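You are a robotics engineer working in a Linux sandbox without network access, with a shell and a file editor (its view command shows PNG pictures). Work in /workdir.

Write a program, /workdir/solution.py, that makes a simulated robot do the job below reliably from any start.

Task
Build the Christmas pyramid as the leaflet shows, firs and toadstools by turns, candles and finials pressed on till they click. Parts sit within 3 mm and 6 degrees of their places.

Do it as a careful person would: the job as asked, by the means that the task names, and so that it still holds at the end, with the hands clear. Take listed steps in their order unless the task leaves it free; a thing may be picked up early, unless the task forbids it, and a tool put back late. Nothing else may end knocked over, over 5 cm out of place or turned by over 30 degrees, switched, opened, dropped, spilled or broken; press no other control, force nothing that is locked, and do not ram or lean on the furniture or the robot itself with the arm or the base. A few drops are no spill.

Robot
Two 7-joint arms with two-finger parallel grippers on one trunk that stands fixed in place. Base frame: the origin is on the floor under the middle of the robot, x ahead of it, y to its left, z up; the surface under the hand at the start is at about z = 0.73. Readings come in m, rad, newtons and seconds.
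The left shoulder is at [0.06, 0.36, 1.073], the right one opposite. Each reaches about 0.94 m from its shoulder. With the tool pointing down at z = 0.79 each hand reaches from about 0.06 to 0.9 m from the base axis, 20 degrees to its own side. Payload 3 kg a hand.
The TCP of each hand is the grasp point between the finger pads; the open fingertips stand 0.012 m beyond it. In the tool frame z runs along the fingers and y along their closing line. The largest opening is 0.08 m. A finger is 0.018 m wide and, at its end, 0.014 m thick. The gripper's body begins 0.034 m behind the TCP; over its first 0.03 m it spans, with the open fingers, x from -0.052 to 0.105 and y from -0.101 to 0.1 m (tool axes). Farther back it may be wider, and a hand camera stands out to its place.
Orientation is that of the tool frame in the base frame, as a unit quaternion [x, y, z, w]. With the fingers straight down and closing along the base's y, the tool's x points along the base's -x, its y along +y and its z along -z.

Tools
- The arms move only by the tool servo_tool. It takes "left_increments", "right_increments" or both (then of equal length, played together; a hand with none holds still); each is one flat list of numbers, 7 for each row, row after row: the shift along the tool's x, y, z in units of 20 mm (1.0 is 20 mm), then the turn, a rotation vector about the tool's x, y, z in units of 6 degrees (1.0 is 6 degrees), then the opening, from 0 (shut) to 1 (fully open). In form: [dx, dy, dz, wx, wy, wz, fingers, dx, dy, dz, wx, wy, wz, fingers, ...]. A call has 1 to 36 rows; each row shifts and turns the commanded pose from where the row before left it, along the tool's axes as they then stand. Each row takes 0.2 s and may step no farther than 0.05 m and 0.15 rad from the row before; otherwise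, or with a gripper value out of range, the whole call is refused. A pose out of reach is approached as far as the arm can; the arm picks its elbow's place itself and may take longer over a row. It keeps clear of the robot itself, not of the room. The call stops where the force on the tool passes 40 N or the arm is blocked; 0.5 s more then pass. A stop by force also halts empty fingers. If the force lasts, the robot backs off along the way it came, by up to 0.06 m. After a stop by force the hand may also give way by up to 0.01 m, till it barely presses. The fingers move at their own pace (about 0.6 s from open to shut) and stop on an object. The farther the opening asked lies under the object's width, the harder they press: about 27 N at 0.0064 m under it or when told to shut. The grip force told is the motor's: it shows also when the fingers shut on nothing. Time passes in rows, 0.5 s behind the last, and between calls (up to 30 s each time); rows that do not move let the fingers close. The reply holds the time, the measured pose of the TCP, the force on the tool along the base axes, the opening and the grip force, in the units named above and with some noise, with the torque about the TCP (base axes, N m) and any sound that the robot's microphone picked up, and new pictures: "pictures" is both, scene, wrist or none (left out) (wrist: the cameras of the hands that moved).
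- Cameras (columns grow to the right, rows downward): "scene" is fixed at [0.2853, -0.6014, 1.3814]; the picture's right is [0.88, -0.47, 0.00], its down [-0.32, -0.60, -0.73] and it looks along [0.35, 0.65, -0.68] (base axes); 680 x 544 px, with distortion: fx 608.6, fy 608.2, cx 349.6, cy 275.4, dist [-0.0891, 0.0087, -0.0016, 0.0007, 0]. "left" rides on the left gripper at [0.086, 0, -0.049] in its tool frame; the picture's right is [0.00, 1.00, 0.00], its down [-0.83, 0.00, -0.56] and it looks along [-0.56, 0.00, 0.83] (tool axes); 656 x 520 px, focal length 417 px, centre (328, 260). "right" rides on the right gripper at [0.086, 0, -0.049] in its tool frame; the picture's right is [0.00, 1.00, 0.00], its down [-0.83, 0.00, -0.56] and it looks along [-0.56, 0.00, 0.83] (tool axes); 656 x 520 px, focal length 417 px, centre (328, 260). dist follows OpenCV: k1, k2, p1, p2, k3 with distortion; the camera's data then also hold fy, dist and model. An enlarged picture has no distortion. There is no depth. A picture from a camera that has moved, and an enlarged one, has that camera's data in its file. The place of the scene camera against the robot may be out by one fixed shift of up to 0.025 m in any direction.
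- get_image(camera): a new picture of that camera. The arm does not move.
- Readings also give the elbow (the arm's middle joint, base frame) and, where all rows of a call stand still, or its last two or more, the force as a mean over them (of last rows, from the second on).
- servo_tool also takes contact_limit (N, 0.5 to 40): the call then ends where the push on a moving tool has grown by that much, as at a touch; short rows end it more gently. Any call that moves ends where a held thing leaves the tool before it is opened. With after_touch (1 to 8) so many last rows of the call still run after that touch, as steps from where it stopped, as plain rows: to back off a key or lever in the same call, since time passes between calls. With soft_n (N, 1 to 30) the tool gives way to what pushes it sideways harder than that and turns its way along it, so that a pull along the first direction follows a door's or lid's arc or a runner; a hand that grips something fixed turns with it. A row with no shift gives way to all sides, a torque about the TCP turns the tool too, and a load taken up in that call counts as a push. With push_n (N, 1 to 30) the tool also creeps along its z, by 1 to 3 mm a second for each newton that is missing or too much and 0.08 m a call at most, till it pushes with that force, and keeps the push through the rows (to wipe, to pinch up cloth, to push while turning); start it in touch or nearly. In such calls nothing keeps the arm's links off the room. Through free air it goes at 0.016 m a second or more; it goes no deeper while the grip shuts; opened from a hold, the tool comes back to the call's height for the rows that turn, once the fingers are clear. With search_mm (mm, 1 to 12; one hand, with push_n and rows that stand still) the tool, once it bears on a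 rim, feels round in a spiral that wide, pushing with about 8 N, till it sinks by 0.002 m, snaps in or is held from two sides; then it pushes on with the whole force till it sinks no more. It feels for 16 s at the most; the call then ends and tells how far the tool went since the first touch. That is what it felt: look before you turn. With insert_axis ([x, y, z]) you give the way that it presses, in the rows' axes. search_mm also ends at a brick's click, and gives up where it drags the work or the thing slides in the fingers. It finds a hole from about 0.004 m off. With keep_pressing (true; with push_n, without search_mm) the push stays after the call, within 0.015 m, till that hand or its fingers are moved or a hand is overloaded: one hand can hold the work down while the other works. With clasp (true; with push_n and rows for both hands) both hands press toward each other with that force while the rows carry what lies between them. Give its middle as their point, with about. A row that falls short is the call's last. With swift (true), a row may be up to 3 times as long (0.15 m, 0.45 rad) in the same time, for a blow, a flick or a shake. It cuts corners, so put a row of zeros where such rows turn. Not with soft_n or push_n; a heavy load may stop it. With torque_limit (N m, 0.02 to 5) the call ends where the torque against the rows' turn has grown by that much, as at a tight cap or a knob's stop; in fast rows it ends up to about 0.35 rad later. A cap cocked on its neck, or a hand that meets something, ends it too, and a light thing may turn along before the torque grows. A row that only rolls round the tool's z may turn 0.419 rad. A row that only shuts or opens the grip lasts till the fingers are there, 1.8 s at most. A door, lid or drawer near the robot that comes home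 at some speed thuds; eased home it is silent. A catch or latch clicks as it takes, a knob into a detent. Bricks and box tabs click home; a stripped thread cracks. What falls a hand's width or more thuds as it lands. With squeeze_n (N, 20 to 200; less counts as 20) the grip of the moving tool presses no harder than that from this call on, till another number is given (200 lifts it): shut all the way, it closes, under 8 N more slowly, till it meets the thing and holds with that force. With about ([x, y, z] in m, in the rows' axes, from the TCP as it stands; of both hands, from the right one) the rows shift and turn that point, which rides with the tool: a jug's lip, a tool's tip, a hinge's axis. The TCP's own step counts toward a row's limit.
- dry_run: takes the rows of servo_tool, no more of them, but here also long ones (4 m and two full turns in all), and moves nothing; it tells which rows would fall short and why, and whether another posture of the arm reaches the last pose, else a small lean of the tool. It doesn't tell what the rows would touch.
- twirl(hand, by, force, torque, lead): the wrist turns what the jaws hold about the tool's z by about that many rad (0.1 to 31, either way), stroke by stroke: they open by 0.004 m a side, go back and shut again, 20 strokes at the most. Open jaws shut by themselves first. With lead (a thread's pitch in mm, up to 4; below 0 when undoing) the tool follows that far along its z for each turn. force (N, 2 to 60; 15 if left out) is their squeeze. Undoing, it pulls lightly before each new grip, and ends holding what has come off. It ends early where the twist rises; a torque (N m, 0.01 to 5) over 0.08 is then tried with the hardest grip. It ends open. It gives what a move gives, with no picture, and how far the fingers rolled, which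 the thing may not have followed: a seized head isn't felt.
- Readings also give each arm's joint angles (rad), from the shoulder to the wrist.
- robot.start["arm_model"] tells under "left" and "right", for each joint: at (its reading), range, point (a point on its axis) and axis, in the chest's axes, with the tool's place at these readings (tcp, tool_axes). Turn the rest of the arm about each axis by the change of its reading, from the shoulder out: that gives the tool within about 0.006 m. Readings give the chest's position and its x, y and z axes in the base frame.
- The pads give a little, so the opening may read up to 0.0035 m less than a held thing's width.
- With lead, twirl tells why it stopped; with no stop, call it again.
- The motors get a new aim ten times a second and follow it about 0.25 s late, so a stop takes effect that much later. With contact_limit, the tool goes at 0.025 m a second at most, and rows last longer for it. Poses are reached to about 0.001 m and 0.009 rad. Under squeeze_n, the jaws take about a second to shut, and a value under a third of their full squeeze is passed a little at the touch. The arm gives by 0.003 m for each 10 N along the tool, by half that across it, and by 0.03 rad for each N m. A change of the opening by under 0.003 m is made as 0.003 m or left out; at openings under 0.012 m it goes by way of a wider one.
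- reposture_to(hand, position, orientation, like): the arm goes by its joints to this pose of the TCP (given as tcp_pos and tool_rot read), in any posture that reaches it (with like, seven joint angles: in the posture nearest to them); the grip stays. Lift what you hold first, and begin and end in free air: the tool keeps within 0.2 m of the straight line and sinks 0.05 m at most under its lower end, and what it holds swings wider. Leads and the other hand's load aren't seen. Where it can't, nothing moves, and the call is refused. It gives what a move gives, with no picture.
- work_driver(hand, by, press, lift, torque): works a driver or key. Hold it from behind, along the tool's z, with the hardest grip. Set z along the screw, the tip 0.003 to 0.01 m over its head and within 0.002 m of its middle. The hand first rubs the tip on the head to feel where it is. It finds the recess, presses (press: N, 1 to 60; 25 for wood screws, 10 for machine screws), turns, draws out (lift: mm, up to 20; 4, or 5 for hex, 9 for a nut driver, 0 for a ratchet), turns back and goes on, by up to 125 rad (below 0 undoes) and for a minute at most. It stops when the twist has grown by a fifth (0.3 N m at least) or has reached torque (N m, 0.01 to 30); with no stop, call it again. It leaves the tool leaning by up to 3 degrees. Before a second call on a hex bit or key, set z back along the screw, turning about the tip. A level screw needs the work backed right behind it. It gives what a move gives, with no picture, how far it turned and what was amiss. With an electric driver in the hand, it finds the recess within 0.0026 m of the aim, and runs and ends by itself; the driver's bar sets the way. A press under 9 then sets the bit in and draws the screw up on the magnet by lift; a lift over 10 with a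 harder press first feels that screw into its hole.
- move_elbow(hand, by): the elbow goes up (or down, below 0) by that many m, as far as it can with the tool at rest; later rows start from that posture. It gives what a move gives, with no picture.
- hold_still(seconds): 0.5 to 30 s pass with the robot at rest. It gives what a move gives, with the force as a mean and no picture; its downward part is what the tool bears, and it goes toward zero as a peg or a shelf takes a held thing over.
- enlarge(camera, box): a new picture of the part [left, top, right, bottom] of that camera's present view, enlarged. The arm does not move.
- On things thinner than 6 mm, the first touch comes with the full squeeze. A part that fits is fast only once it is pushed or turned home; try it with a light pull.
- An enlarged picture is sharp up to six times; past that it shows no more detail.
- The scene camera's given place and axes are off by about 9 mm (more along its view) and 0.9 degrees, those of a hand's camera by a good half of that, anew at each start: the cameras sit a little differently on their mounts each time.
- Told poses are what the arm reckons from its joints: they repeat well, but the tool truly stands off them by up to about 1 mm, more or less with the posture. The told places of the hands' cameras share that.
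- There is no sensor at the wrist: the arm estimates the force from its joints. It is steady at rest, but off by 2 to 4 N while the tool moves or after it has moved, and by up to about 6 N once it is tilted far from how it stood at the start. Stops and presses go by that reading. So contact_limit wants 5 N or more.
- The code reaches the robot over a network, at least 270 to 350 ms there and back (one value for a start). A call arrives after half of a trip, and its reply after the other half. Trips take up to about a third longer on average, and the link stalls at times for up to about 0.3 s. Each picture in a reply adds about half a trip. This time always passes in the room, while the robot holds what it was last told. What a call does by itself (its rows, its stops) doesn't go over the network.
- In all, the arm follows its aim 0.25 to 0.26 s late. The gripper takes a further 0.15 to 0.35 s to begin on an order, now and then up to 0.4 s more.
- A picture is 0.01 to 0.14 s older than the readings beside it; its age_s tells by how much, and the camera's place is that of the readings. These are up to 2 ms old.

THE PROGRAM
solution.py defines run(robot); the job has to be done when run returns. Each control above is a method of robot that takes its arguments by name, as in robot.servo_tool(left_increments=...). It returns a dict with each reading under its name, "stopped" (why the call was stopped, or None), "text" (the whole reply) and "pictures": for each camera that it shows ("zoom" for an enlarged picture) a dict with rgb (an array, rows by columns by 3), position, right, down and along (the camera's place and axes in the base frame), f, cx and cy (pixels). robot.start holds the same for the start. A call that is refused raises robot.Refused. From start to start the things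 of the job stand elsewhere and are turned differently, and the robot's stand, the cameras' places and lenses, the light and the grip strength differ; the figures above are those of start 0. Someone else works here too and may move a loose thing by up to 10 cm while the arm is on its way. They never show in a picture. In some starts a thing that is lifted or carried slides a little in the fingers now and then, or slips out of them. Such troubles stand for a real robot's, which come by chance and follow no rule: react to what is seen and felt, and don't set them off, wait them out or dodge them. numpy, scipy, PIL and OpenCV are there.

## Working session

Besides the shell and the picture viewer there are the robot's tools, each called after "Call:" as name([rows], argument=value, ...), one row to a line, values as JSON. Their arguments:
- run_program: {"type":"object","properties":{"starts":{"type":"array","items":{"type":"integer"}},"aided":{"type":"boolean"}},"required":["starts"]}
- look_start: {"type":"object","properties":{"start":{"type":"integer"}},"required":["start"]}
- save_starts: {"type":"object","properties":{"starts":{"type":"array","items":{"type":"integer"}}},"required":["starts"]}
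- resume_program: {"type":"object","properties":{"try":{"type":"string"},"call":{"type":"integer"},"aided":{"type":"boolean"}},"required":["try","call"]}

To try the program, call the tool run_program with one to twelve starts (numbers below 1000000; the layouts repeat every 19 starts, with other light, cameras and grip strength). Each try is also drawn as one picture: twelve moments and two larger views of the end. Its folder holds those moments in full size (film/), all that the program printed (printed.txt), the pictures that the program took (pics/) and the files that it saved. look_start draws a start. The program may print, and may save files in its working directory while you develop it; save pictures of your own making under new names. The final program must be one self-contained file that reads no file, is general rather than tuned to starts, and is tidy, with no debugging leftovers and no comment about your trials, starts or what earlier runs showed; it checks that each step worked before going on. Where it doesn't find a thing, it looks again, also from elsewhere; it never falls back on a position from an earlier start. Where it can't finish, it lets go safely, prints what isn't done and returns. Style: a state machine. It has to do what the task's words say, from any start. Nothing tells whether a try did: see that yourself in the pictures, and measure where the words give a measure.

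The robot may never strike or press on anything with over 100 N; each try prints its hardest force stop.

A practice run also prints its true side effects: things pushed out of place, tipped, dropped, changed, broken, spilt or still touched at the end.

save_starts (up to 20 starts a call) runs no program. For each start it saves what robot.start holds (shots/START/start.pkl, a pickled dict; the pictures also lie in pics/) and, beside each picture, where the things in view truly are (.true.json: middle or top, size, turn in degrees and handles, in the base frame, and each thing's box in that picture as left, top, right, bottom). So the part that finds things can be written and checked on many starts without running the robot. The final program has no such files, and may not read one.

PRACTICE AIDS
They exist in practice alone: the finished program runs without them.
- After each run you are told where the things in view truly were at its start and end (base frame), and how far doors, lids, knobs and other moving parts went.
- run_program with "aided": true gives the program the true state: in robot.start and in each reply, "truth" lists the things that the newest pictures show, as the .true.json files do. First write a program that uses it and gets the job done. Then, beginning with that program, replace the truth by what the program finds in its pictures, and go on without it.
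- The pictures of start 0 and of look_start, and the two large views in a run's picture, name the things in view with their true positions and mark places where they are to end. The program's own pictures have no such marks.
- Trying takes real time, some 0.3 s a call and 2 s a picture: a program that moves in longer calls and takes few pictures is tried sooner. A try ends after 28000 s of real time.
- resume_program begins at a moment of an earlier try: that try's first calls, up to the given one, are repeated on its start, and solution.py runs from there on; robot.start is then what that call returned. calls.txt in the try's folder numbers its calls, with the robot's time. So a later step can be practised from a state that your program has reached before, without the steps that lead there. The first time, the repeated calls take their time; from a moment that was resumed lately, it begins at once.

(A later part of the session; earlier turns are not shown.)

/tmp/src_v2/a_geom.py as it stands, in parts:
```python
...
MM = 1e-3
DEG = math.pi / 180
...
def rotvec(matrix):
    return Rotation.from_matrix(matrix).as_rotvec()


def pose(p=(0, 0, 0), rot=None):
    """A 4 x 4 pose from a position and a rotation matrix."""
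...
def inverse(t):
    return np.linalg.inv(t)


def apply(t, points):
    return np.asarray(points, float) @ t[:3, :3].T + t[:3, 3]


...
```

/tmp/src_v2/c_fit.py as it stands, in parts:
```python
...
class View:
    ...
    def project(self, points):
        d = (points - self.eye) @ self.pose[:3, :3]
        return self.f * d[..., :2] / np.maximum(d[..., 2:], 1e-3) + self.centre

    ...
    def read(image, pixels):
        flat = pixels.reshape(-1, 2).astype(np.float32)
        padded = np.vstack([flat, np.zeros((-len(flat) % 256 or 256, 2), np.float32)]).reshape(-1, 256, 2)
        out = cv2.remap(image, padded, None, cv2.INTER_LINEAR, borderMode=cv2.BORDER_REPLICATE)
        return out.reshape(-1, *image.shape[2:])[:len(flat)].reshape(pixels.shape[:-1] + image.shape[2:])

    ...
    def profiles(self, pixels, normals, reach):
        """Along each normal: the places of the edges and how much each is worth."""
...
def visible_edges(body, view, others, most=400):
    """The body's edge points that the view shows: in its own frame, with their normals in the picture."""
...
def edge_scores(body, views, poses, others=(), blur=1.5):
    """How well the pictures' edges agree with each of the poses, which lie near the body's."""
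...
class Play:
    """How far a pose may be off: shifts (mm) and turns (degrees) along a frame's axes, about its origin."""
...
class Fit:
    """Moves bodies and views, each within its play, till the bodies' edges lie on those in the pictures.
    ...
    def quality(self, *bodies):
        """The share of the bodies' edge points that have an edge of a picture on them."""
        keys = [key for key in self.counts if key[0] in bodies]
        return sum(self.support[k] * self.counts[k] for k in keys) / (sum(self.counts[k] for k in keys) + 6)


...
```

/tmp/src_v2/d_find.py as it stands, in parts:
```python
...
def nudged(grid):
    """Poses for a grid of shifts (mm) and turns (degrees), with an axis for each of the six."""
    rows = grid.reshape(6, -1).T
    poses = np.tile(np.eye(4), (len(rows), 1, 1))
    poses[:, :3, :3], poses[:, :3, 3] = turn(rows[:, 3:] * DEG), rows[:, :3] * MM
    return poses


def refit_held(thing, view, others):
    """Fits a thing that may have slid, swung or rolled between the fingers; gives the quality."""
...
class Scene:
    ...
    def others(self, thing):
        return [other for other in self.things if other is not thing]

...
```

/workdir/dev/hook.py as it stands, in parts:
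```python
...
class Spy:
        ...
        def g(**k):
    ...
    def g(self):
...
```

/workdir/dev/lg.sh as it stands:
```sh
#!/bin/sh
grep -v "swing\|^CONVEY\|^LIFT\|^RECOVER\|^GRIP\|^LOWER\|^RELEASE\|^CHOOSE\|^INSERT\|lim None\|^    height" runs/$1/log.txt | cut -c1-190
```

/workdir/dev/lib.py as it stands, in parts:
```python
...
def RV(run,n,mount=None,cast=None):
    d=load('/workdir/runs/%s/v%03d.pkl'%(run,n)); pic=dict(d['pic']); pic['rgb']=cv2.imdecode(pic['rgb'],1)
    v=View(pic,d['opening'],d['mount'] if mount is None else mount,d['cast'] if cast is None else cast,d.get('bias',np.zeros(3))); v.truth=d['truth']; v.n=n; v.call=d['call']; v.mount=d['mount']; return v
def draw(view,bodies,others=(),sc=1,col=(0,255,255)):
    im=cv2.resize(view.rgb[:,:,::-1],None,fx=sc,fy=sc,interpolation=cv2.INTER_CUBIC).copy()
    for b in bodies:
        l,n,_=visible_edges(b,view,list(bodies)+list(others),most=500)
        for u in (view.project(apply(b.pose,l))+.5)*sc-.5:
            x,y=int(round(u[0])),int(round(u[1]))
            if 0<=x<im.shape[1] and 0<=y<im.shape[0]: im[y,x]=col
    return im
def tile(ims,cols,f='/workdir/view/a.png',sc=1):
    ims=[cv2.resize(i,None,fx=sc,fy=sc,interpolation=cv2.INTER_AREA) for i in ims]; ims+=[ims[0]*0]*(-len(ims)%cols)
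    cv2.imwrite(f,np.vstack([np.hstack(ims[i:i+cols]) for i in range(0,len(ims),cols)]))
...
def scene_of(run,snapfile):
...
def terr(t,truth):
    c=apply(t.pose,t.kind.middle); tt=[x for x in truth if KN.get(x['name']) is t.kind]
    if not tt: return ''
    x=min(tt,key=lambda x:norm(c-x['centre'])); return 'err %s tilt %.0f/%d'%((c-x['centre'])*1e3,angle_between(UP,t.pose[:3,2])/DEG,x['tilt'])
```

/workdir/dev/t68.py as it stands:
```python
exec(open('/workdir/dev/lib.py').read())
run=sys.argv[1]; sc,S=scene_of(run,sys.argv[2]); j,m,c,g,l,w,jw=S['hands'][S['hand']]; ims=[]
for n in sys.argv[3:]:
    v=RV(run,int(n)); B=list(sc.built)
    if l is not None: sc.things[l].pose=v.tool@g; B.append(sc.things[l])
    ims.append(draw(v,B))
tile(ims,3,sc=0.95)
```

```bash
cd /workdir && sed -n 262,315p src/d_find.py; sh dev/lg.sh 034_start322 | tail -50 | cut -c1-220
```

```text
                    or thing.score < 0.73 and unlikely(thing.heart)):
                thing.score = 0.0
            found.append(thing)
            if thing.score > max(0.7, 0.88 - 0.04 * len(found)):
                break
        best = max(found, key=lambda item: item.score, default=None)
        return best if best and best.score > least else None


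def refit(thing, view, others, poses, play):
    """Fits a thing that is most likely at its pose, but may be at one of the other poses; gives the quality."""
    if thing.kind.period:
        poses = np.vstack([poses, thing.pose @ spun(np.arange(-45, 46, 3) * DEG)])
    scores = edge_scores(thing, [view], poses, others, blur=2)
    ends = poses[:, :3, :3] @ (thing.shape.corners[[0, -1]]).T + poses[:, :3, 3:]
    starts, tried = [thing.pose], []
    for _ in range(2):
        best = np.argmax(scores)
        starts.append(poses[best])
        scores[np.abs(ends - ends[best]).max((1, 2)) < 4 * MM] = -1
    for bonus, thing.pose in zip((0.04, 0, 0), starts):
        quality = Fit([(thing, view)], [([thing], play)], others, 2.5 * MM).quality(thing)
        tipped = min(angle_between(starts[0][:3, 2], thing.pose[:3, 2]), 5 * DEG)
        tried.append((quality + bonus - 0.8 * tipped, quality, thing.pose))
    _, quality, thing.pose = max(tried, key=lambda item: item[0])
    return quality


def nudged(grid):
    """Poses for a grid of shifts (mm) and turns (degrees), with an axis for each of the six."""
    rows = grid.reshape(6, -1).T
    poses = np.tile(np.eye(4), (len(rows), 1, 1))
    poses[:, :3, :3], poses[:, :3, 3] = turn(rows[:, 3:] * DEG), rows[:, :3] * MM
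    return poses


def refit_held(thing, view, others):
    """Fits a thing that may have slid, swung or rolled between the fingers; gives the quality."""
    swings = nudged(np.mgrid[-12:13:2, :1, -12:13:2, :1, -20:21:4, :1])
    rolls = nudged(np.mgrid[-4:5:2, :1, -4:5:2, -7:8:7, -8:9:4, -7:8:7])
    slides, quality = nudged(np.mgrid[:1, :1, -46:47:2, :1, :1, :1]), 0
    for leans in ((0.7, 1, 0.7), (2, 3, 2), (2, 3, 2)):
        grasp = inverse(view.tool) @ thing.pose
        poses = view.tool @ np.vstack([swings @ grasp, rolls @ grasp, grasp @ slides])
        before, quality = quality, refit(thing, view, others, poses, Play(view.tool, (1.2, 0.4, 1.2), leans))
        if quality > 0.75 or quality < before + 0.02:
            break
    return quality


class Slot:
    """A place for a part: a point, in mm, of the part that holds it."""

    def __init__(self, holder, point, number=0):
    refit v118 q 0.36 [ 1.  -0.2 -0.8] [0.2 0.1 0.2] err [ 1.3 -0.4  1.1] tilt 8/0 z0 233
  TROUBLE no way is free to move the vane wheel
    refit v118 q 0.34 [-3.8 -0.2  3.8] [0.3 8.4 7.2] err [ 2.3 -0.4  0.3] tilt 8/0 z0 233
    refit v118 q 0.36 [ 1.  -0.2 -0.8] [0.2 0.1 0.2] err [ 1.3 -0.4  1.1] tilt 8/0 z0 233
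REVIEW t=775 call 343 view 118
    forgot [] missing ['fir']
   cpu 3.8
  plan vane wheel right cost 0.1 twist 0 slot tilts 10/0 low at [ 0.   0.1 38.7] open 19
AIM t=791 call 351 view 121
    refit v122 q 0.36 [-1.7  1.3  3.6] [ 1.2  7.6 -0.2] err [0.8 0.9 0.5] tilt 8/0 z0 233
    refit v122 q 0.37 [ 0.7  0.2 -0.4] [-0.  -0.1 -0.1] err [0.3 1.3 1. ] tilt 7/0 z0 233
  TROUBLE the vane wheel does not show in the fingers as expected
    refit v123 q 0.36 [-1.7  1.3  3.6] [ 1.2  7.6 -0.2] err [0.8 0.9 0.5] tilt 8/0 z0 233
    refit v123 q 0.37 [ 0.2  0.2 -0. ] [-0.2  0.1 -0.2] err [0.7 1.2 0.6] tilt 8/0 z0 233
  TROUBLE no way is free to move the vane wheel
    refit v123 q 0.36 [-1.7  1.3  3.6] [ 1.2  7.6 -0.2] err [0.8 0.9 0.5] tilt 8/0 z0 233
    refit v123 q 0.37 [ 0.2  0.2 -0. ] [-0.2  0.1 -0.2] err [0.7 1.2 0.6] tilt 8/0 z0 233
REVIEW t=795 call 354 view 123
    forgot [] missing ['fir']
   cpu 4.4
  plan vane wheel right cost 0.1 twist 0 slot tilts 10/0 low at [ 0.   0.1 38.7] open 19
AIM t=812 call 362 view 126
    refit v127 q 0.23 [-1.1 -0.   0.9] [0.2 0.8 0.7] err [ 2.  -0.5  2.9] tilt 1/0 z0 233
    refit v127 q 0.22 [-0.   0.2  0. ] [ 0.1  0.2 -0. ] err [ 2.  -0.3  2.8] tilt 1/0 z0 233
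  TROUBLE the vane wheel does not show in the fingers as expected
    refit v128 q 0.37 [-1.6  1.3  3.5] [ 1.2  7.5 -0.2] err [1.1 0.9 0.4] tilt 7/0 z0 233
    refit v128 q 0.36 [ 0.3  0.2 -0.1] [-0.1  0.1 -0.2] err [0.8 1.2 0.5] tilt 8/0 z0 233
  TROUBLE no way is free to move the vane wheel
    refit v128 q 0.37 [-1.6  1.3  3.5] [ 1.2  7.5 -0.2] err [1.1 0.9 0.4] tilt 7/0 z0 233
    refit v128 q 0.36 [ 0.3  0.2 -0.1] [-0.1  0.1 -0.2] err [0.8 1.2 0.5] tilt 8/0 z0 233
REVIEW t=816 call 365 view 128
    forgot [] missing ['fir']
   cpu 4.6
  plan vane wheel right cost 0.1 twist 0 slot tilts 10/0 low at [ 0.   0.1 38.7] open 19
AIM t=832 call 373 view 131
    refit v132 q 0.23 [-1.1  0.1  0.8] [0.2 0.8 0.7] err [1.9 0.2 3.4] tilt 1/0 z0 234
    refit v132 q 0.37 [-5.2  1.7  7.2] [ 0.6  6.4 -1. ] err [ 5.7  0.7 -3.7] tilt 7/0 z0 234
    refit v132 q 0.38 [ 0.6 -0.  -0.6] [ 0.1  0.1 -0. ] err [ 5.1  0.8 -3.1] tilt 7/0 z0 234
  TROUBLE the vane wheel does not show in the fingers as expected
    refit v133 q 0.34 [-1.9  1.3  3.8] [ 1.1  7.7 -0.3] err [1.2 1.4 0.6] tilt 8/0 z0 234
    refit v133 q 0.36 [ 0.2  0.2 -0.1] [-0.  -0.2 -0. ] err [1.1 1.6 0.6] tilt 8/0 z0 234
    refit v133 q 0.34 [ 0. -0. -0.] [-0.   0.1 -0. ] err [1.1 1.6 0.6] tilt 8/0 z0 234
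  TROUBLE no way is free to move the vane wheel
    refit v133 q 0.34 [-1.9  1.3  3.8] [ 1.1  7.7 -0.3] err [1.2 1.4 0.6] tilt 8/0 z0 234
    refit v133 q 0.36 [ 0.2  0.2 -0.1] [-0.  -0.2 -0. ] err [1.1 1.6 0.6] tilt 8/0 z0 234
    refit v133 q 0.34 [ 0. -0. -0.] [-0.   0.1 -0. ] err [1.1 1.6 0.6] tilt 8/0 z0 234
GIVE_UP t=836 call 376 view 133
   #379 servo r rows 36 lim 6 -> z 52.8 F [-0.1, -1.5, 3.7] open 18.8 stopped in row 30 (right hand): the force on the tool changed by as much as ['stops so far: 1, the hardest at 40 N']
   cpu 6.2
FINISH t=859 call 381 view 133
```

```bash
cd /workdir && export OMP_NUM_THREADS=1 OPENBLAS_NUM_THREADS=1; ls runs/034_start322 | grep -E '^s2[67]' ; python3 dev/t68.py 034_start322 s275_aim 87 88 92
```

```text
s260_aim.pkl
s262_insert.pkl
s263_press.pkl
s264_release.pkl
s267_approach.pkl
s267_check.pkl
s267_choose.pkl
s270_lower.pkl
s271_grip.pkl
s272_lift.pkl
s273_convey.pkl
s275_aim.pkl
s276_recover.pkl
s278_choose.pkl
s278_recover.pkl
s278_review.pkl
```

View /workdir/view/a.png

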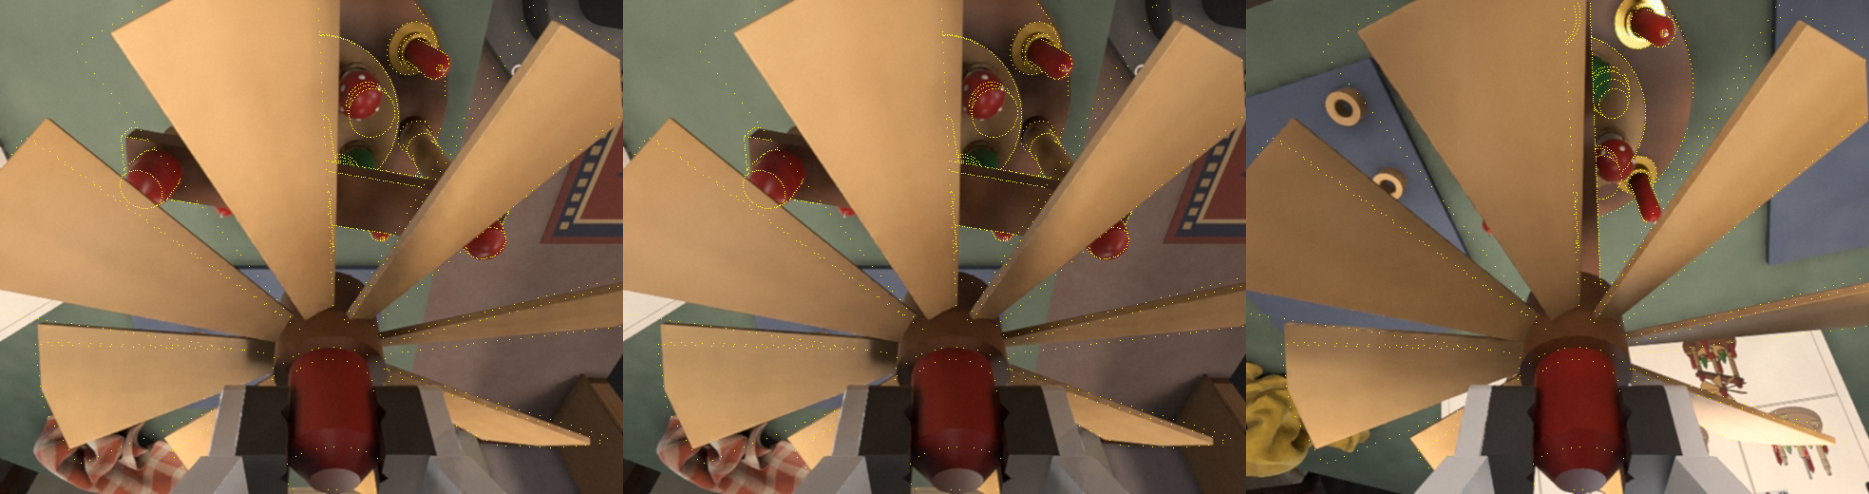

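```bash
cd /workdir && export OMP_NUM_THREADS=1 OPENBLAS_NUM_THREADS=1; grep -n -A25 'plan vane' runs/034_start322/log.txt | head -45 | cut -c1-260; cat > /tmp/a.py <<'E'
exec(open('/workdir/dev/lib.py').read())
run='034_start322'; sc,S=scene_of(run,'s275_aim'); j,m,c,g,l,w,jw=S['hands'][S['hand']]; ims=[]
for n in (87,92):
    v=RV(run,n); t=sc.things[l]; t.pose=v.tool@g
    q=refit_held(t,v,sc.others(t)); print(q,terr(t,v.truth),[x for x in v.truth if 'vane' in x['name']])
    ims.append(draw(v,[t],sc=1.4))
tile(ims,2)
E
python3 /tmp/a.py; cat src/c_fit.py | sed -n 1,330p
```

```text
724:  plan vane wheel right cost 0.2 twist 0 slot tilts 0/0 low at [ 0.  0. 39.] open 32
725-APPROACH t=634 call 267 view 85
726-   #268 swing r [ 673.6    9.4 1009.3] qerr 0.01 open 26.7 
727-   #269 swing r [ 703.3 -173.7  838.8] qerr 0.02 open 26.7 
728-   #270 servo r rows 1 lim None -> z 108.6 F [0.2, -1.1, 1.2] open 31.8  
729-    confirm vane wheel v[86] score 0.77 moved [-0.3 -0.1  0.5] 
730-   vane wheel err [0.1 1.4 1. ] tilt 0/0 z0 20
731-LOWER t=640 call 270 view 86
732-   #271 servo r rows 11 lim 8 -> z 58.6 F [0.0, -1.0, 1.9] open 31.8  
733-GRIP t=644 call 271 view 86
734-   #272 servo r rows 1 lim None -> z 59.0 F [-0.8, -0.7, 2.8] open 19.2 stopped in row 1 (right hand): the force on the tool passed its limit at 40 ['stops so far: 1, the hardest at 40 N']
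735-LIFT t=645 call 272 view 86
736-   #273 servo r rows 7 lim None -> z 109.3 F [0.2, -1.0, 0.2] open 19.0  ['stops so far: 1, the hardest at 40 N']
737-CONVEY t=647 call 273 view 86
738-   #274 swing r [ 645.8  -41.3 1012.8] qerr 0.01 open 19.0 
739-   #275 swing r [ 589.2   91.1 1006.4] qerr 0.02 open 18.8 
740-AIM t=650 call 275 view 86
741-   #276 servo r rows 1 lim None -> z 276.6 F [-0.3, -2.2, -0.2] open 18.8  ['stops so far: 1, the hardest at 40 N']
742-    refit v87 q 0.25 [-1.1  0.3  0.6] [0.2 0.7 0.2] err [-0.3  2.2  2.9] tilt 1/0 z0 234
743-    refit v87 q 0.22 [-0.  -0.2  0.3] [-0.1  0.1  0.4] err [-0.1  2.2  2.6] tilt 1/0 z0 234
744-  TROUBLE the vane wheel does not show in the fingers as expected
745-RECOVER t=651 call 276 view 87
746-   #277 servo r rows 2 lim None -> z 276.6 F [0.0, -2.2, -0.2] open 18.8  ['stops so far: 1, the hardest at 40 N']
747-   #278 servo r rows 1 lim None -> z 276.6 F [-0.2, -2.2, -0.2] open 18.8  ['stops so far: 1, the hardest at 40 N']
748-    refit v88 q 0.33 [0.1 0.1 5.7] [ -1.9 -10.5  -1.4] err [-0.7  3.8 -2. ] tilt 11/0 z0 234
749-    refit v88 q 0.30 [-0.  -0.1  0.1] [-0.1 -0.2  0. ] err [-0.6  3.9 -2.1] tilt 11/0 z0 234
--
764:  plan vane wheel right cost 0.1 twist 0 slot tilts 10/0 low at [ 0.   0.1 38.7] open 19
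765-CONVEY t=664 call 284 view 91
766-   #285 swing r [ 589.9   90.4 1005.8] qerr 0.01 open 18.8 
767-AIM t=669 call 285 view 91
768-   #286 servo r rows 1 lim None -> z 275.5 F [-1.1, -0.9, 0.2] open 18.8  ['stops so far: 1, the hardest at 40 N']
769-    refit v92 q 0.35 [-1.7  1.3  3.7] [ 1.2  7.3 -0.2] err [1.  1.1 0.1] tilt 7/0 z0 233
770-    refit v92 q 0.36 [ 0.6  0.2 -0.4] [-0.1  0.  -0.2] err [0.5 1.5 0.5] tilt 7/0 z0 233
771-  TROUBLE the vane wheel does not show in the fingers as expected
772-RECOVER t=670 call 286 view 92
773-   #287 servo r rows 2 lim None -> z 275.6 F [-0.9, -1.0, 0.2] open 18.8  ['stops so far: 1, the hardest at 40 N']
774-   #288 servo r rows 1 lim None -> z 275.6 F [-1.0, -1.1, 0.2] open 18.8  ['stops so far: 1, the hardest at 40 N']
775-    refit v93 q 0.36 [-1.6  1.3  3.5] [ 1.2  7.6 -0.3] err [0.8 1.2 0.3] tilt 8/0 z0 233
776-    refit v93 q 0.36 [ 0.8  0.2 -0.6] [-0.1 -0.1 -0.1] err [0.1 1.6 0.9] tilt 8/0 z0 233
777-CHOOSE t=673 call 288 view 93
778-  TROUBLE no way is free to move the vane wheel
779-RECOVER t=673 call 288 view 93
780-    refit v93 q 0.36 [-1.6  1.3  3.5] [ 1.2  7.6 -0.3] err [0.8 1.2 0.3] tilt 8/0 z0 233
781-    refit v93 q 0.36 [ 0.8  0.2 -0.6] [-0.1 -0.1 -0.1] err [0.1 1.6 0.9] tilt 8/0 z0 233
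0.2196969696969697 err [-0.1  2.2  2.6] tilt 1/0 [{'name': 'vane wheel', 'centre': [0.59, 0.089, 0.989], 'size': [0.168, 0.168, 0.049], 'yaw': -78.0, 'tilt': 0, 'foot_top_z': [0.964, 1.013]}]
0.35877862595419846 err [0.5 1.5 0.5] tilt 7/0 [{'name': 'vane wheel', 'centre': [0.589, 0.09, 0.988], 'size': [0.168, 0.168, 0.049], 'yaw': 176.0, 'tilt': 0, 'foot_top_z': [0.963, 1.012]}]


# ------------------------------------------------------------------ seeing

LENS = pose((0.086, 0.0, -0.0491), unit([[0, 1, 0], [-0.82696, 0, -0.56228], [-0.56228, 0, 0.82696]]).T)
TABLE_HUE = np.array([-0.055, -0.195])
HUES = {RED: ((0.85, 0.05), (1.6, -0.05), 0.2), GREEN: ((-0.38, -0.22), (-0.72, -0.55), 0.12),
        WOOD: ((0.29, -0.16), (0.43, -0.42), 0.055), BROWN: ((0.31, 0.01), (0.52, -0.26), 0.05),
        WHITE: ((0.13, 0.09), (0.17, 0.05), 0.05), BOARD: ((0.01, 0.31), (0.05, 0.25), 0.055),
        TABLE: ((-0.01, -0.01), (0.0, 0.01), 0.05)}
OPPONENT = np.array([[1, 1, 1], [3, -3, 0], [1.5, 1.5, -3]], np.float32) / 3


class View:
    """A picture of a hand's camera. mount is how the camera really sits against its told place."""

    def __init__(self, picture, opening, mount=np.eye(4), cast=None, bias=np.zeros(3)):
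        self.picture, self.rgb, self.opening = picture, np.asarray(picture["rgb"]), opening
        axes = np.column_stack([picture["right"], picture["down"], picture["along"]])
        self.told = pose(picture["position"] + bias, Rotation.from_matrix(axes).as_matrix())
        self.tool = self.told @ inverse(LENS)
        self.pose = self.told @ mount
        self.f = picture["f"]
        self.centre = np.array([picture["cx"], picture["cy"]]) - 0.5
        self.size = np.array(self.rgb.shape[1::-1])
        self.image = cv2.GaussianBlur(self.rgb.astype(np.float32) @ OPPONENT.T, (0, 0), 0.8)
        self.maps, self.shadows = {}, {}
        self.fingers = Body(finger_shape(round(opening / MM)), self.tool)
        self.screens = [self.fingers]
        logs = np.log(cv2.GaussianBlur(self.rgb.astype(np.float32), (0, 0), 1) + 4)
        self.hues = logs[..., ::2] - logs[..., 1:2]
        self.cast = self.table_hue() if cast is None else cast

    def table_hue(self):
        """The hue of the green table top in this camera and light: the logs of red and of blue over green."""
        hues, hue = self.hues[::4, ::4].reshape(-1, 2), TABLE_HUE
        for spread in (0.08, 0.06, 0.05, 0.04, 0.03, 0.03):
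            hue = np.average(hues, 0, np.exp(-0.5 * (norm(hues - hue) / spread) ** 2) + 1e-9)
        return hue

    def colours(self):
        """For each pixel, how likely each of the colours is."""
        hues, odds = self.hues - self.cast.astype(np.float32), np.full(self.hues.shape[:2] + (8,), 0.08, np.float32)
        for colour, (a, b, spread) in HUES.items():
            off, way = hues - np.float32(a), np.float32(b) - np.float32(a)
            off -= np.clip(off @ way / (way @ way), 0, 1)[..., None] * way
            odds[..., colour] = np.exp(-0.5 * (off[..., 0] ** 2 + off[..., 1] ** 2) / spread ** 2)
        return odds / odds.sum(2, keepdims=True)

    def uncovered(self, bodies):
        """1 for the pixels in which neither the hand nor any of the bodies show, else 0."""
        mask = np.ones(self.rgb.shape[:2], np.uint8)
        for body in [*self.screens, *bodies]:
            key = body.shape, body.pose.tobytes(), self.pose.tobytes()
            if key not in self.shadows:
                pieces = [apply(body.pose, piece) for piece in body.shape.pieces]
                pieces = [points[(points - self.eye) @ self.pose[:3, 2] > 0.01] for points in pieces]
                self.shadows[key] = [cv2.convexHull(np.round(self.project(points)).astype(np.int32))
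                                     for points in pieces if len(points) > 2]
            for hull in self.shadows[key]:
                cv2.fillConvexPoly(mask, hull, 0)
        return cv2.erode(mask, np.ones((3, 3), np.uint8))

    def lookup(self, image, points, *channels):
        """The image's values where the points show; 0 for those outside of it."""
        pixels = self.project(points)
        x, y = np.moveaxis(np.clip(pixels + 0.5, 0, self.size - 1).astype(np.int32), -1, 0)
        return image[(y, x, *channels)] * self.inside(pixels, 0)

    @property
    def eye(self):
        return self.pose[:3, 3]

    def project(self, points):
        d = (points - self.eye) @ self.pose[:3, :3]
        return self.f * d[..., :2] / np.maximum(d[..., 2:], 1e-3) + self.centre

    def inside(self, pixels, border=3):
        return np.all((pixels > border) & (pixels < self.size - 1 - border), axis=-1)

    @staticmethod
    def read(image, pixels):
        flat = pixels.reshape(-1, 2).astype(np.float32)
        padded = np.vstack([flat, np.zeros((-len(flat) % 256 or 256, 2), np.float32)]).reshape(-1, 256, 2)
        out = cv2.remap(image, padded, None, cv2.INTER_LINEAR, borderMode=cv2.BORDER_REPLICATE)
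        return out.reshape(-1, *image.shape[2:])[:len(flat)].reshape(pixels.shape[:-1] + image.shape[2:])

    def grain(self, blur):
        """Direction and strength of the edges at every pixel, as a doubled angle."""
        if blur not in self.maps:
            level = cv2.blur(self.image[..., 0], (5, 5))[..., None] + 20
            gx = cv2.Sobel(self.image, cv2.CV_32F, 1, 0, scale=1 / 8) / level
            gy = cv2.Sobel(self.image, cv2.CV_32F, 0, 1, scale=1 / 8) / level
            xx, yy, xy = (gx * gx).sum(2), (gy * gy).sum(2), (gx * gy).sum(2)
            doubled = np.dstack([xx - yy, 2 * xy]) / (xx + yy + 0.035 ** 2)[..., None]
            self.maps[blur] = cv2.GaussianBlur(doubled, (0, 0), blur)
        return self.maps[blur]

    def profiles(self, pixels, normals, reach):
        """Along each normal: the places of the edges and how much each is worth."""
        steps = np.arange(-reach - 2, reach + 3, dtype=float)
        line = pixels[:, None] + normals[:, None] * steps[:, None]
        side = normals[:, None, ::-1] * (1, -1)
        values = sum(self.read(self.image, line + side * k) for k in (-1.5, 0, 1.5)) / 3
        slope = norm(values[:, 2:] - values[:, :-2]) / 2
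        left, mid, right = slope[:, :-2], slope[:, 1:-1], slope[:, 2:]
        strength = mid / (values[:, 2:-2, 0] + 20)
        worth = ((mid > left) & (mid >= right)) * strength ** 2 / (strength ** 2 + 0.025 ** 2)
        worth *= 0.5 + 0.5 * np.minimum(1, strength / 0.12)
        return steps[2:-2] + np.clip((right - left) / np.maximum(4 * mid - 2 * left - 2 * right, 1e-6), -1, 1), worth


class Body:
    """A shape at a pose."""

    def __init__(self, shape, at):
        self.shape, self.pose = shape, np.array(at, float)

    def hides(self, points, eye):
        back = inverse(self.pose)
        points, eye = apply(back, points), apply(back, eye)
        middle, radius = self.shape.ball
        d = eye - points
        share = np.clip(np.sum((middle - points) * d, 1) / np.sum(d * d, 1), 0, 1)
        near = norm(points + d * share[:, None] - middle) < radius
        hidden = np.zeros(len(points), bool)
        if near.any():
            hidden[near] = self.shape.hides(points[near], eye)
        return hidden


def unhidden(points, eye, bodies):
    seen = np.ones(len(points), bool)
    for body in bodies:
        if seen.any():
            seen[seen] = ~body.hides(points[seen], eye)
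    return seen


def visible_edges(body, view, others, most=400):
    """The body's edge points that the view shows: in its own frame, with their normals in the picture."""
    local, tangents, outs, rims = body.shape.edges(apply(inverse(body.pose), view.eye))
    points = apply(body.pose, local)
    pixels = view.project(points)
    keep = np.flatnonzero(view.inside(pixels))
    keep = keep[::max(1, len(keep) // (2 * most))]
    lifted = points[keep] + outs[keep] @ body.pose[:3, :3].T * 0.15 * MM
    screens = [body] + [b for b in others if b is not body] + view.screens * (not body.shape.see_through)
    keep = keep[unhidden(lifted, view.eye, screens)]
    along = view.project(points[keep] + tangents[keep] @ body.pose[:3, :3].T * 0.1 * MM) - pixels[keep]
    length = np.cumsum(norm(along) / 0.1 * 0.8)
    if len(keep):
        pick = np.diff(np.r_[-1, length // max(2.5, length[-1] / most)]) > 0
        keep, along = keep[pick], along[pick]
    return local[keep], unit(along[:, ::-1] * (1, -1)), rims[keep]


def edge_scores(body, views, poses, others=(), blur=1.5):
    """How well the pictures' edges agree with each of the poses, which lie near the body's."""
    total, count = np.zeros(len(poses)), 0
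    for view in views:
        local, n, _ = visible_edges(body, view, others, most=150)
        if len(local):
            pixels = view.project(local @ np.swapaxes(poses[:, :3, :3], 1, 2) + poses[:, None, :3, 3])
            doubled = np.column_stack([n[:, 0] ** 2 - n[:, 1] ** 2, 2 * n[:, 0] * n[:, 1]])
            total += np.sum(np.sum(view.read(view.grain(blur), pixels) * doubled, 2) * view.inside(pixels, 0), 1)
            count += len(local)
    return total / max(count, 1)


class Play:
    """How far a pose may be off: shifts (mm) and turns (degrees) along a frame's axes, about its origin."""

    def __init__(self, frame, shifts, turns):
        self.pivot = frame[:3, 3].copy()
        self.basis = np.zeros((6, 6))
        self.basis[:3, :3] = frame[:3, :3] * np.multiply(shifts, MM)
        self.basis[3:, 3:] = frame[:3, :3] * np.multiply(turns, DEG)

    def motion(self, amounts):
        twist = self.basis @ amounts
        rot = turn(twist[3:])
        return pose(self.pivot - rot @ self.pivot + twist[:3], rot)

    def effect(self, points, gradients):
        return np.hstack([gradients, np.cross(points - self.pivot, gradients)]) @ self.basis


class Fit:
    """Moves bodies and views, each within its play, till the bodies' edges lie on those in the pictures.

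    plays pairs a list of bodies or views that move as one with their Play. A play of views with
    local set acts in each camera's own frame: that is the camera's seat on its mount.
    """

    def __init__(self, pairs, plays, others=(), reach=4 * MM, local=None):
        self.pairs, self.plays, self.local = pairs, plays, local
        self.amounts = np.zeros((len(plays), 6))
        self.first = {item: item.pose for items, _ in plays for item in items}
        self.others = list(dict.fromkeys(list(others) + [body for body, _ in pairs]))
        self.support, self.counts = {}, {}
        for share in (1, 0.35, 0):
            self.descend([self.observe(body, view, reach * share) for body, view in pairs])

    def observe(self, body, view, reach):
        local, normals, _ = visible_edges(body, view, self.others)
        points = apply(body.pose, local)
        self.counts[body, view], self.support[body, view] = len(local), 0.0
        if len(local) < 4:
            return None
        pixels = view.project(points)
        width = int(np.clip(reach * view.f / np.median(norm(points - view.eye)), 4, 40))
        return (body, view, local, normals, pixels, width) + view.profiles(pixels, normals, width)

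    def descend(self, found):
        for share in (1, 0.7, 0.5, 0.35, 0.25, 0.18):
            matrix, vector = np.eye(self.amounts.size), -self.amounts.ravel()
            for body, view, local, normals, first, width, places, worth in filter(None, found):
                points = apply(body.pose, local)
                pixels = view.project(points)
                miss = places - np.sum((pixels - first) * normals, 1)[:, None]
                spread = max(0.9, width * share / 2)
                odds = worth * np.exp(-0.5 * (miss / spread) ** 2)
                mass = odds.sum(1)
                weight = mass / (mass + 0.15)
                self.support[body, view] = float(np.mean(np.max((np.abs(miss) < 1.3) * worth, 1) > 0.15))
                depth = (points - view.eye) @ view.pose[:3, 2]
                lean = -np.sum(normals * (pixels - view.centre), 1)
                gradients = np.column_stack([normals * view.f, lean]) / depth[:, None] @ view.pose[:3, :3].T
                rows = np.hstack([self.effect(k, body, view, points, gradients) for k in range(len(self.plays))])
                weight *= min(1.0, 60 / len(local)) / (0.3 + 0.2 * spread) ** 2
                matrix += rows.T @ (rows * weight[:, None])
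                vector += rows.T @ (weight * np.sum(odds * miss, 1) / (mass + 1e-9))
            self.covariance = np.linalg.inv(matrix)
            self.amounts += (self.covariance @ vector).reshape(-1, 6)
            self.place()

    def effect(self, k, body, view, points, gradients):
        items, play = self.plays[k]
        if (body in items) == (view in items):
            return np.zeros((len(points), 6))
        if body in items:
            return play.effect(points, gradients)
        if play is self.local:
            return -play.effect(apply(inverse(view.pose), points), gradients @ view.pose[:3, :3])
        return -play.effect(points, gradients)

    def place(self):
        for item, first in self.first.items():
            item.pose = first
        for (items, play), amounts in zip(self.plays, self.amounts):
            motion = play.motion(amounts)
            for item in items:
                item.pose = item.pose @ motion if play is self.local else motion @ item.pose

    def quality(self, *bodies):
        """The share of the bodies' edge points that have an edge of a picture on them."""
        keys = [key for key in self.counts if key[0] in bodies]
        return sum(self.support[k] * self.counts[k] for k in keys) / (sum(self.counts[k] for k in keys) + 6)


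@functools.lru_cache(maxsize=None)
def finger_shape(opening):
    """The fingers in the tool's frame, with the edges of their pads that the hand's camera sees."""
    shape, front = Shape(), (1, 0, 0)
    for side in (-1, 1):
        def at(y):
            return side * (opening / 2 + y)

        shape.line((8.75, at(1), -6), (8.75, at(8), -6), front, -UP)
        shape.line((-8.75, at(1), -5.9), (-8.75, at(7.5), -5.9), (-1, 0, 0), -UP)
        shape.line((8.75, at(8.54), -5), (8.75, at(8.54), 7), front, front)
        shape.line((8.75, at(13.4), -5), (8.75, at(13.3), 7), front, (0, side, 0))
        shape.line((7, at(2), 10.28), (7, at(12), 10.28), front, UP)
        for outline in ([(0, -6), (13.8, -6), (13.8, 10), (0, 10)], [(14, -34), (28, -34), (15, -6), (7, -6)]):
            shape.prism([(at(y), z) for y, z in outline][::side], -8.75, 8.75,
                        frame=pose(rot=np.eye(3)[[2, 0, 1]]), edged=False)
    return shape


def seat(views, mount):
    for view in views:
        view.pose = view.told @ mount
    return mount


def seat_by_fingers(views):
    """Finds roughly how one camera sits on its mount, from the dark pads and bright backs of the fingers."""
    pairs = [(Body(view.fingers.shape.bare(), view.tool), view) for view in views]
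    steps, scores, results = np.mgrid[-12:13, -12:13, -24:25:2].reshape(3, -1).T * MM, 0, []
    seat(views, np.eye(4))
    for pad, view in pairs:
        poses = shifted(np.tile(pad.pose, (len(steps), 1, 1)), -steps @ view.told[:3, :3].T)
        scores += edge_scores(pad, [view], poses, blur=2)
        light = np.log(view.image[..., 0] + 8)
        for side in (-1, 1):
            probes = [(8.75, side * (view.opening / 2 / MM + y), z, 0)
                      for y in (4, 7.3, 9.8, 12.2) for z in (-4.5, 1, 7)]
            values = view.read(light, view.project(carried(poses, np.array(probes) * MM)[..., :3]))
            scores += 0.375 * np.clip(values[:, 6:].min(1) - values[:, :6].max(1), 0, 0.4)
    for step in steps[np.argsort(-scores)[:3]]:
        seat(views, pose(step))
        sliding = Play(np.eye(4), 5, 0.3)
        fit = Fit(pairs, [(views, sliding)], local=sliding, reach=1.5 * MM)
        results.append((fit.quality(*dict(pairs)), inverse(views[0].told) @ views[0].pose))
    seat(views, max(results, key=lambda result: result[0])[1])


def seat_by_foot(views, foot):
    """Finds exactly how the camera sits, from the fingers and the foot; gives that and how well they fit."""
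    pads = {view: Body(view.fingers.shape.bare(), view.tool) for view in views}
    rough, grasp_point, results = inverse(views[0].told) @ views[0].pose, inverse(LENS)[:3, 3], []
    for lean in [np.zeros(3)] + [0.9 * DEG * heading(k * math.pi / 3) for k in range(6)]:
        first = seat(views, pose(grasp_point, turn(lean)) @ pose(-grasp_point) @ rough)
        for view, pad in pads.items():
            pad.pose = view.tool
        trial, seating = Body(foot.shape, levelled(foot.pose)), Play(np.eye(4), 4, 0.6)
        plays = [(views, seating), ([trial], Play(trial.pose, (6, 6, 1), (0.05, 0.05, 4)))]
        plays += [([view, pad], Play(view.tool, 0.5, 0.06)) for view, pad in pads.items()]
        fit = Fit([(body, view) for view in views for body in (pads[view], trial)], plays, local=seating, reach=6 * MM)
        quality = min(fit.quality(trial), np.mean([fit.quality(pad) for pad in pads.values()]) + 0.05)
        results.append((quality, first @ seating.motion(fit.amounts[0]), trial.pose))
        if quality > 0.82:
            break
    quality, mount, foot.pose = max(results, key=lambda result: result[0])
    return seat(views, mount), quality
```

View /workdir/view/a.png

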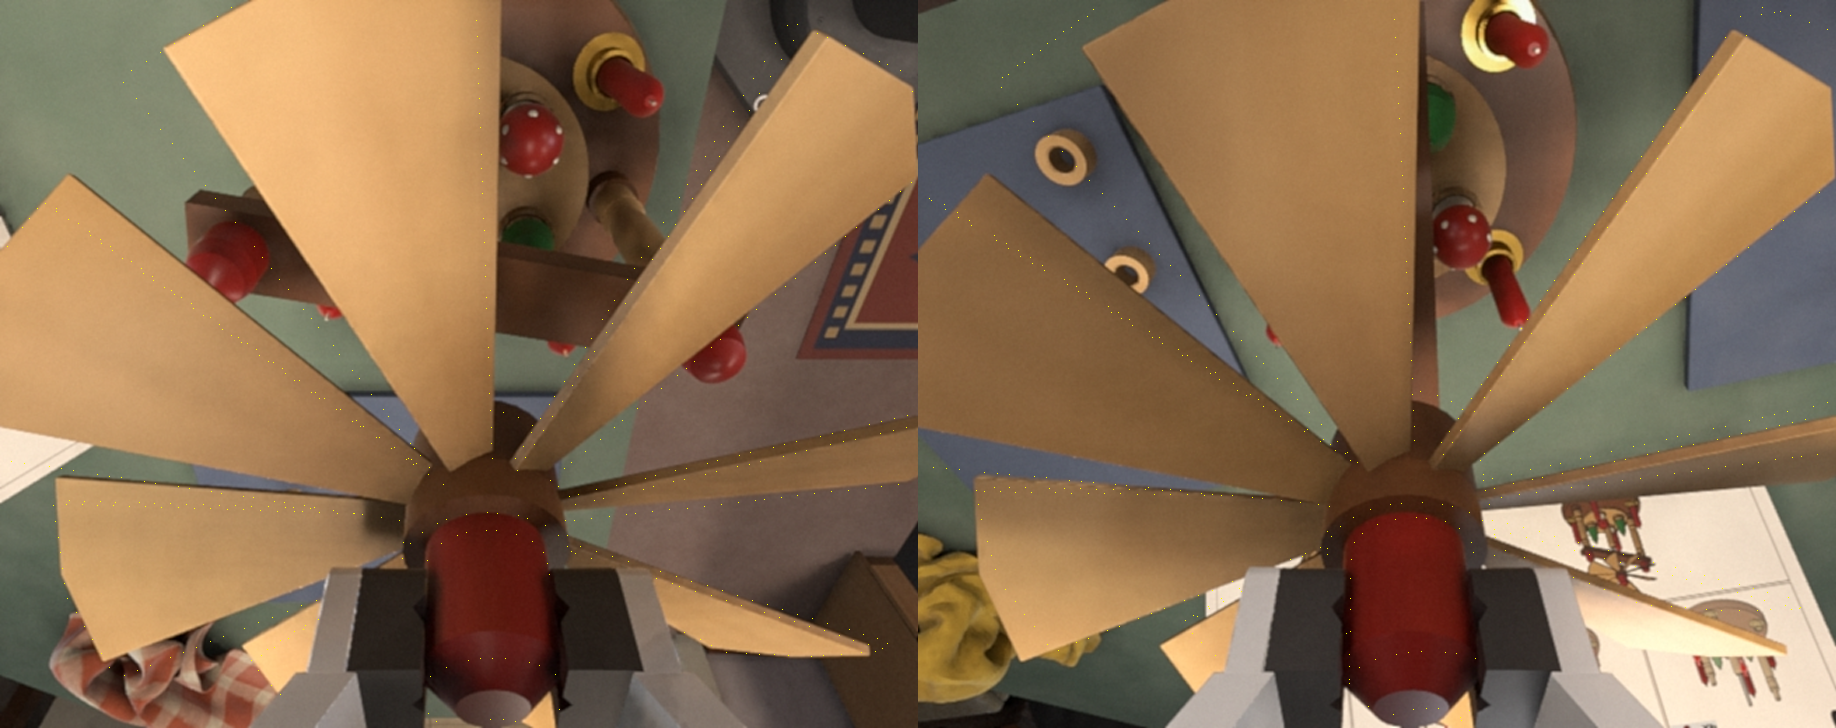

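```bash
cd /workdir && export OMP_NUM_THREADS=1 OPENBLAS_NUM_THREADS=1; cat > /tmp/a.py <<'E'
exec(open('/workdir/dev/lib.py').read())
run='034_start322'; sc,S=scene_of(run,'s275_aim'); j,m,c,g,l,w,jw=S['hands'][S['hand']]; ims=[]
print(g[:3,3]*1e3, g[:3,:3]*10)
for n in (87,92):
    v=RV(run,n); t=sc.things[l]; t.pose=p0=v.tool@g
    G=np.mgrid[-6:7:1.5,-3:4:1.5,-8:9:1.5,:1,:1,-6:7:1.5]
    P=v.tool@nudged(G)@g
    t0=time.time()
    for blur in (2,4):
        s=edge_scores(t,[v],P,sc.others(t),blur=blur); o=np.argsort(-s)[:4]; print(blur,G.reshape(6,-1).T[o],s[o]*100,time.time()-t0)
    t.pose=P[o[0]]
    q=Fit([(t,v)],[([t],Play(v.tool,(1.2,.4,1.2),(.7,1,.7)))],sc.others(t),2.5*MM).quality(t); d=inverse(v.tool)@t.pose@inverse(g); print(q,terr(t,v.truth),d[:3,3]*1e3,rotvec(d[:3,:3])/DEG)
    ims.append(draw(v,[t],sc=1.4))
tile(ims,2)
E
python3 /tmp/a.py; grep -h 'refit' -B3 runs/03[0-4]*/log.txt | grep -c . ; for r in runs/02[5-9]_* runs/03[0-4]_*; do awk -v r=$r '/plan vane/{f=1} f&&/refit/{printf "%s ", $4} END{print r}' $r/log.txt | cut -c1-150; done
```

```text
[ 0.2  0.  38.7] [[ -2.6  -9.6  -0. ]
 [ -9.6   2.6  -0. ]
 [  0.    0.  -10. ]]
2 [[-3.   0.   5.5  0.   0.   3. ]
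 [-1.5  0.   4.   0.   0.   3. ]
 [-4.5  0.   7.   0.   0.   3. ]
 [ 0.   0.   2.5  0.   0.   3. ]] [48.3 48.1 47.  47. ] 0.21052813529968262
4 [[ 0.   0.   2.5  0.   0.   3. ]
 [-1.5  0.   4.   0.   0.   3. ]
 [-3.   0.   5.5  0.   0.   3. ]
 [-4.5  0.   7.   0.   0.   3. ]] [36.5 36.3 35.4 34.7] 0.36293530464172363
0.5563909774436091 err [0.2 1.6 0.5] tilt 1/0 [-0.1 -0.4  3. ] [-0.5 -0.5  2.9]
2 [[-3.   0.   5.5  0.   0.   3. ]
 [-4.5  0.   7.   0.   0.   3. ]
 [-1.5  0.   4.   0.   0.   3. ]
 [-6.   0.   8.5  0.   0.   3. ]] [46.9 46.5 46.  45.7] 0.14968395233154297
4 [[-1.5  0.   4.   0.   0.   3. ]
 [-3.   0.   5.5  0.   0.   3. ]
 [-4.5  0.   7.   0.   0.   3. ]
 [ 0.   0.   2.5  0.   0.   3. ]] [37.  36.5 36.  35.9] 0.3039848804473877
0.6325 err [ 1.1  0.  -0.1] tilt 0/0 [-0.2  0.1  3.7] [ 0.2 -0.1  2.9]
3015
0.63 0.61 0.61 0.62 0.70 runs/025_start105
0.70 0.69 0.70 0.70 0.78 runs/025_start205
0.72 0.72 0.73 0.73 0.75 runs/025_start207
0.75 0.73 0.72 0.78 runs/025_start208
0.59 0.60 0.61 0.61 0.68 runs/025_start219
0.59 0.58 0.59 0.62 0.59 0.72 runs/025_start49
0.62 0.64 0.66 0.63 0.72 runs/026_start304
0.66 0.64 0.63 0.63 0.75 runs/026_start305
0.65 0.64 0.69 0.69 0.74 runs/026_start306
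0.66 0.67 0.68 0.68 0.68 0.68 0.75 runs/026_start307
0.67 0.69 0.66 0.66 0.70 0.68 0.66 0.68 0.66 0.66 0.67 0.67 0.66 0.67 0.66 0.66 0.80 runs/026_start318
0.62 0.59 0.62 0.59 0.39 runs/026_start320
0.59 0.60 0.60 0.60 0.62 0.58 0.58 0.58 0.59 0.58 0.70 runs/027_start320
runs/028_start308
0.55 0.59 0.59 0.61 0.61 0.70 runs/028_start309
0.38 0.50 0.49 0.52 0.55 0.55 0.69 runs/028_start310
0.71 0.71 0.71 0.71 0.70 0.72 0.73 0.71 0.70 0.77 runs/028_start311
0.60 0.59 0.59 0.58 0.72 runs/028_start312
0.62 0.62 0.64 0.64 0.71 runs/028_start313
0.72 0.72 0.71 0.73 0.81 runs/029_start308
runs/030_start314
0.61 0.61 0.60 0.59 0.72 runs/030_start315
0.62 0.63 0.62 0.62 0.71 runs/030_start316
0.72 0.70 0.71 0.71 0.75 runs/030_start317
0.69 0.68 0.70 0.71 0.77 runs/030_start319
runs/030_start321
0.25 0.22 0.33 0.30 0.33 0.30 0.35 0.36 0.36 0.36 0.36 0.36 0.24 0.24 0.22 0.35 0.37 0.22 0.35 0.37 0.36 0.38 0.34 0.35 0.34 0.35 0.23 0.38 0.41 0.39 
0.22 0.36 0.47 0.71 0.72 0.70 0.71 0.76 runs/034_start323
0.68 0.68 0.70 0.71 0.76 runs/034_start324
0.67 0.68 0.69 0.69 0.75 runs/034_start325
0.66 0.64 0.64 0.65 0.74 runs/034_start333
runs/034_start340awk: fatal: cannot open file `runs/031_start314/log.txt' for reading: No such file or directory
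awk: fatal: cannot open file `runs/032_start314/log.txt' for reading: No such file or directory
awk: fatal: cannot open file `runs/033_start314/log.txt' for reading: No such file or directory
```

```bash
cd /workdir && export OMP_NUM_THREADS=1 OPENBLAS_NUM_THREADS=1; cat > /tmp/a.py <<'E'
exec(open('/workdir/dev/lib.py').read())
run='034_start322'; sc,S=scene_of(run,'s275_aim'); j,m,c,g,l,w,jw=S['hands'][S['hand']]; ims=[]
for n in (92,):
    v=RV(run,n); t=sc.things[l]; t.pose=v.tool@nudged(np.array([0,0,3.5,0,0,3.]))[0]@g
    q=Fit([(t,v)],[([t],Play(v.tool,(1.2,.4,1.2),(.7,1,.7)))],sc.others(t),2.5*MM).quality(t); print(q)
    im=cv2.resize(v.rgb[:,:,::-1],None,fx=2.2,fy=2.2,interpolation=cv2.INTER_CUBIC).copy()
    lo,nn,_=visible_edges(t,v,[],most=700); px=v.project(apply(t.pose,lo)); pl,wo=v.profiles(px,nn,4); ok=np.max((np.abs(pl)<1.3)*wo,1)>.15
    for u,k in zip((px+.5)*2.2-.5,ok): cv2.circle(im,(int(u[0]),int(u[1])),1,(0,255,0) if k else (255,0,255),-1)
    ims.append(im)
tile(ims,1)
E
python3 /tmp/a.py
```

```text
0.6309226932668329
```

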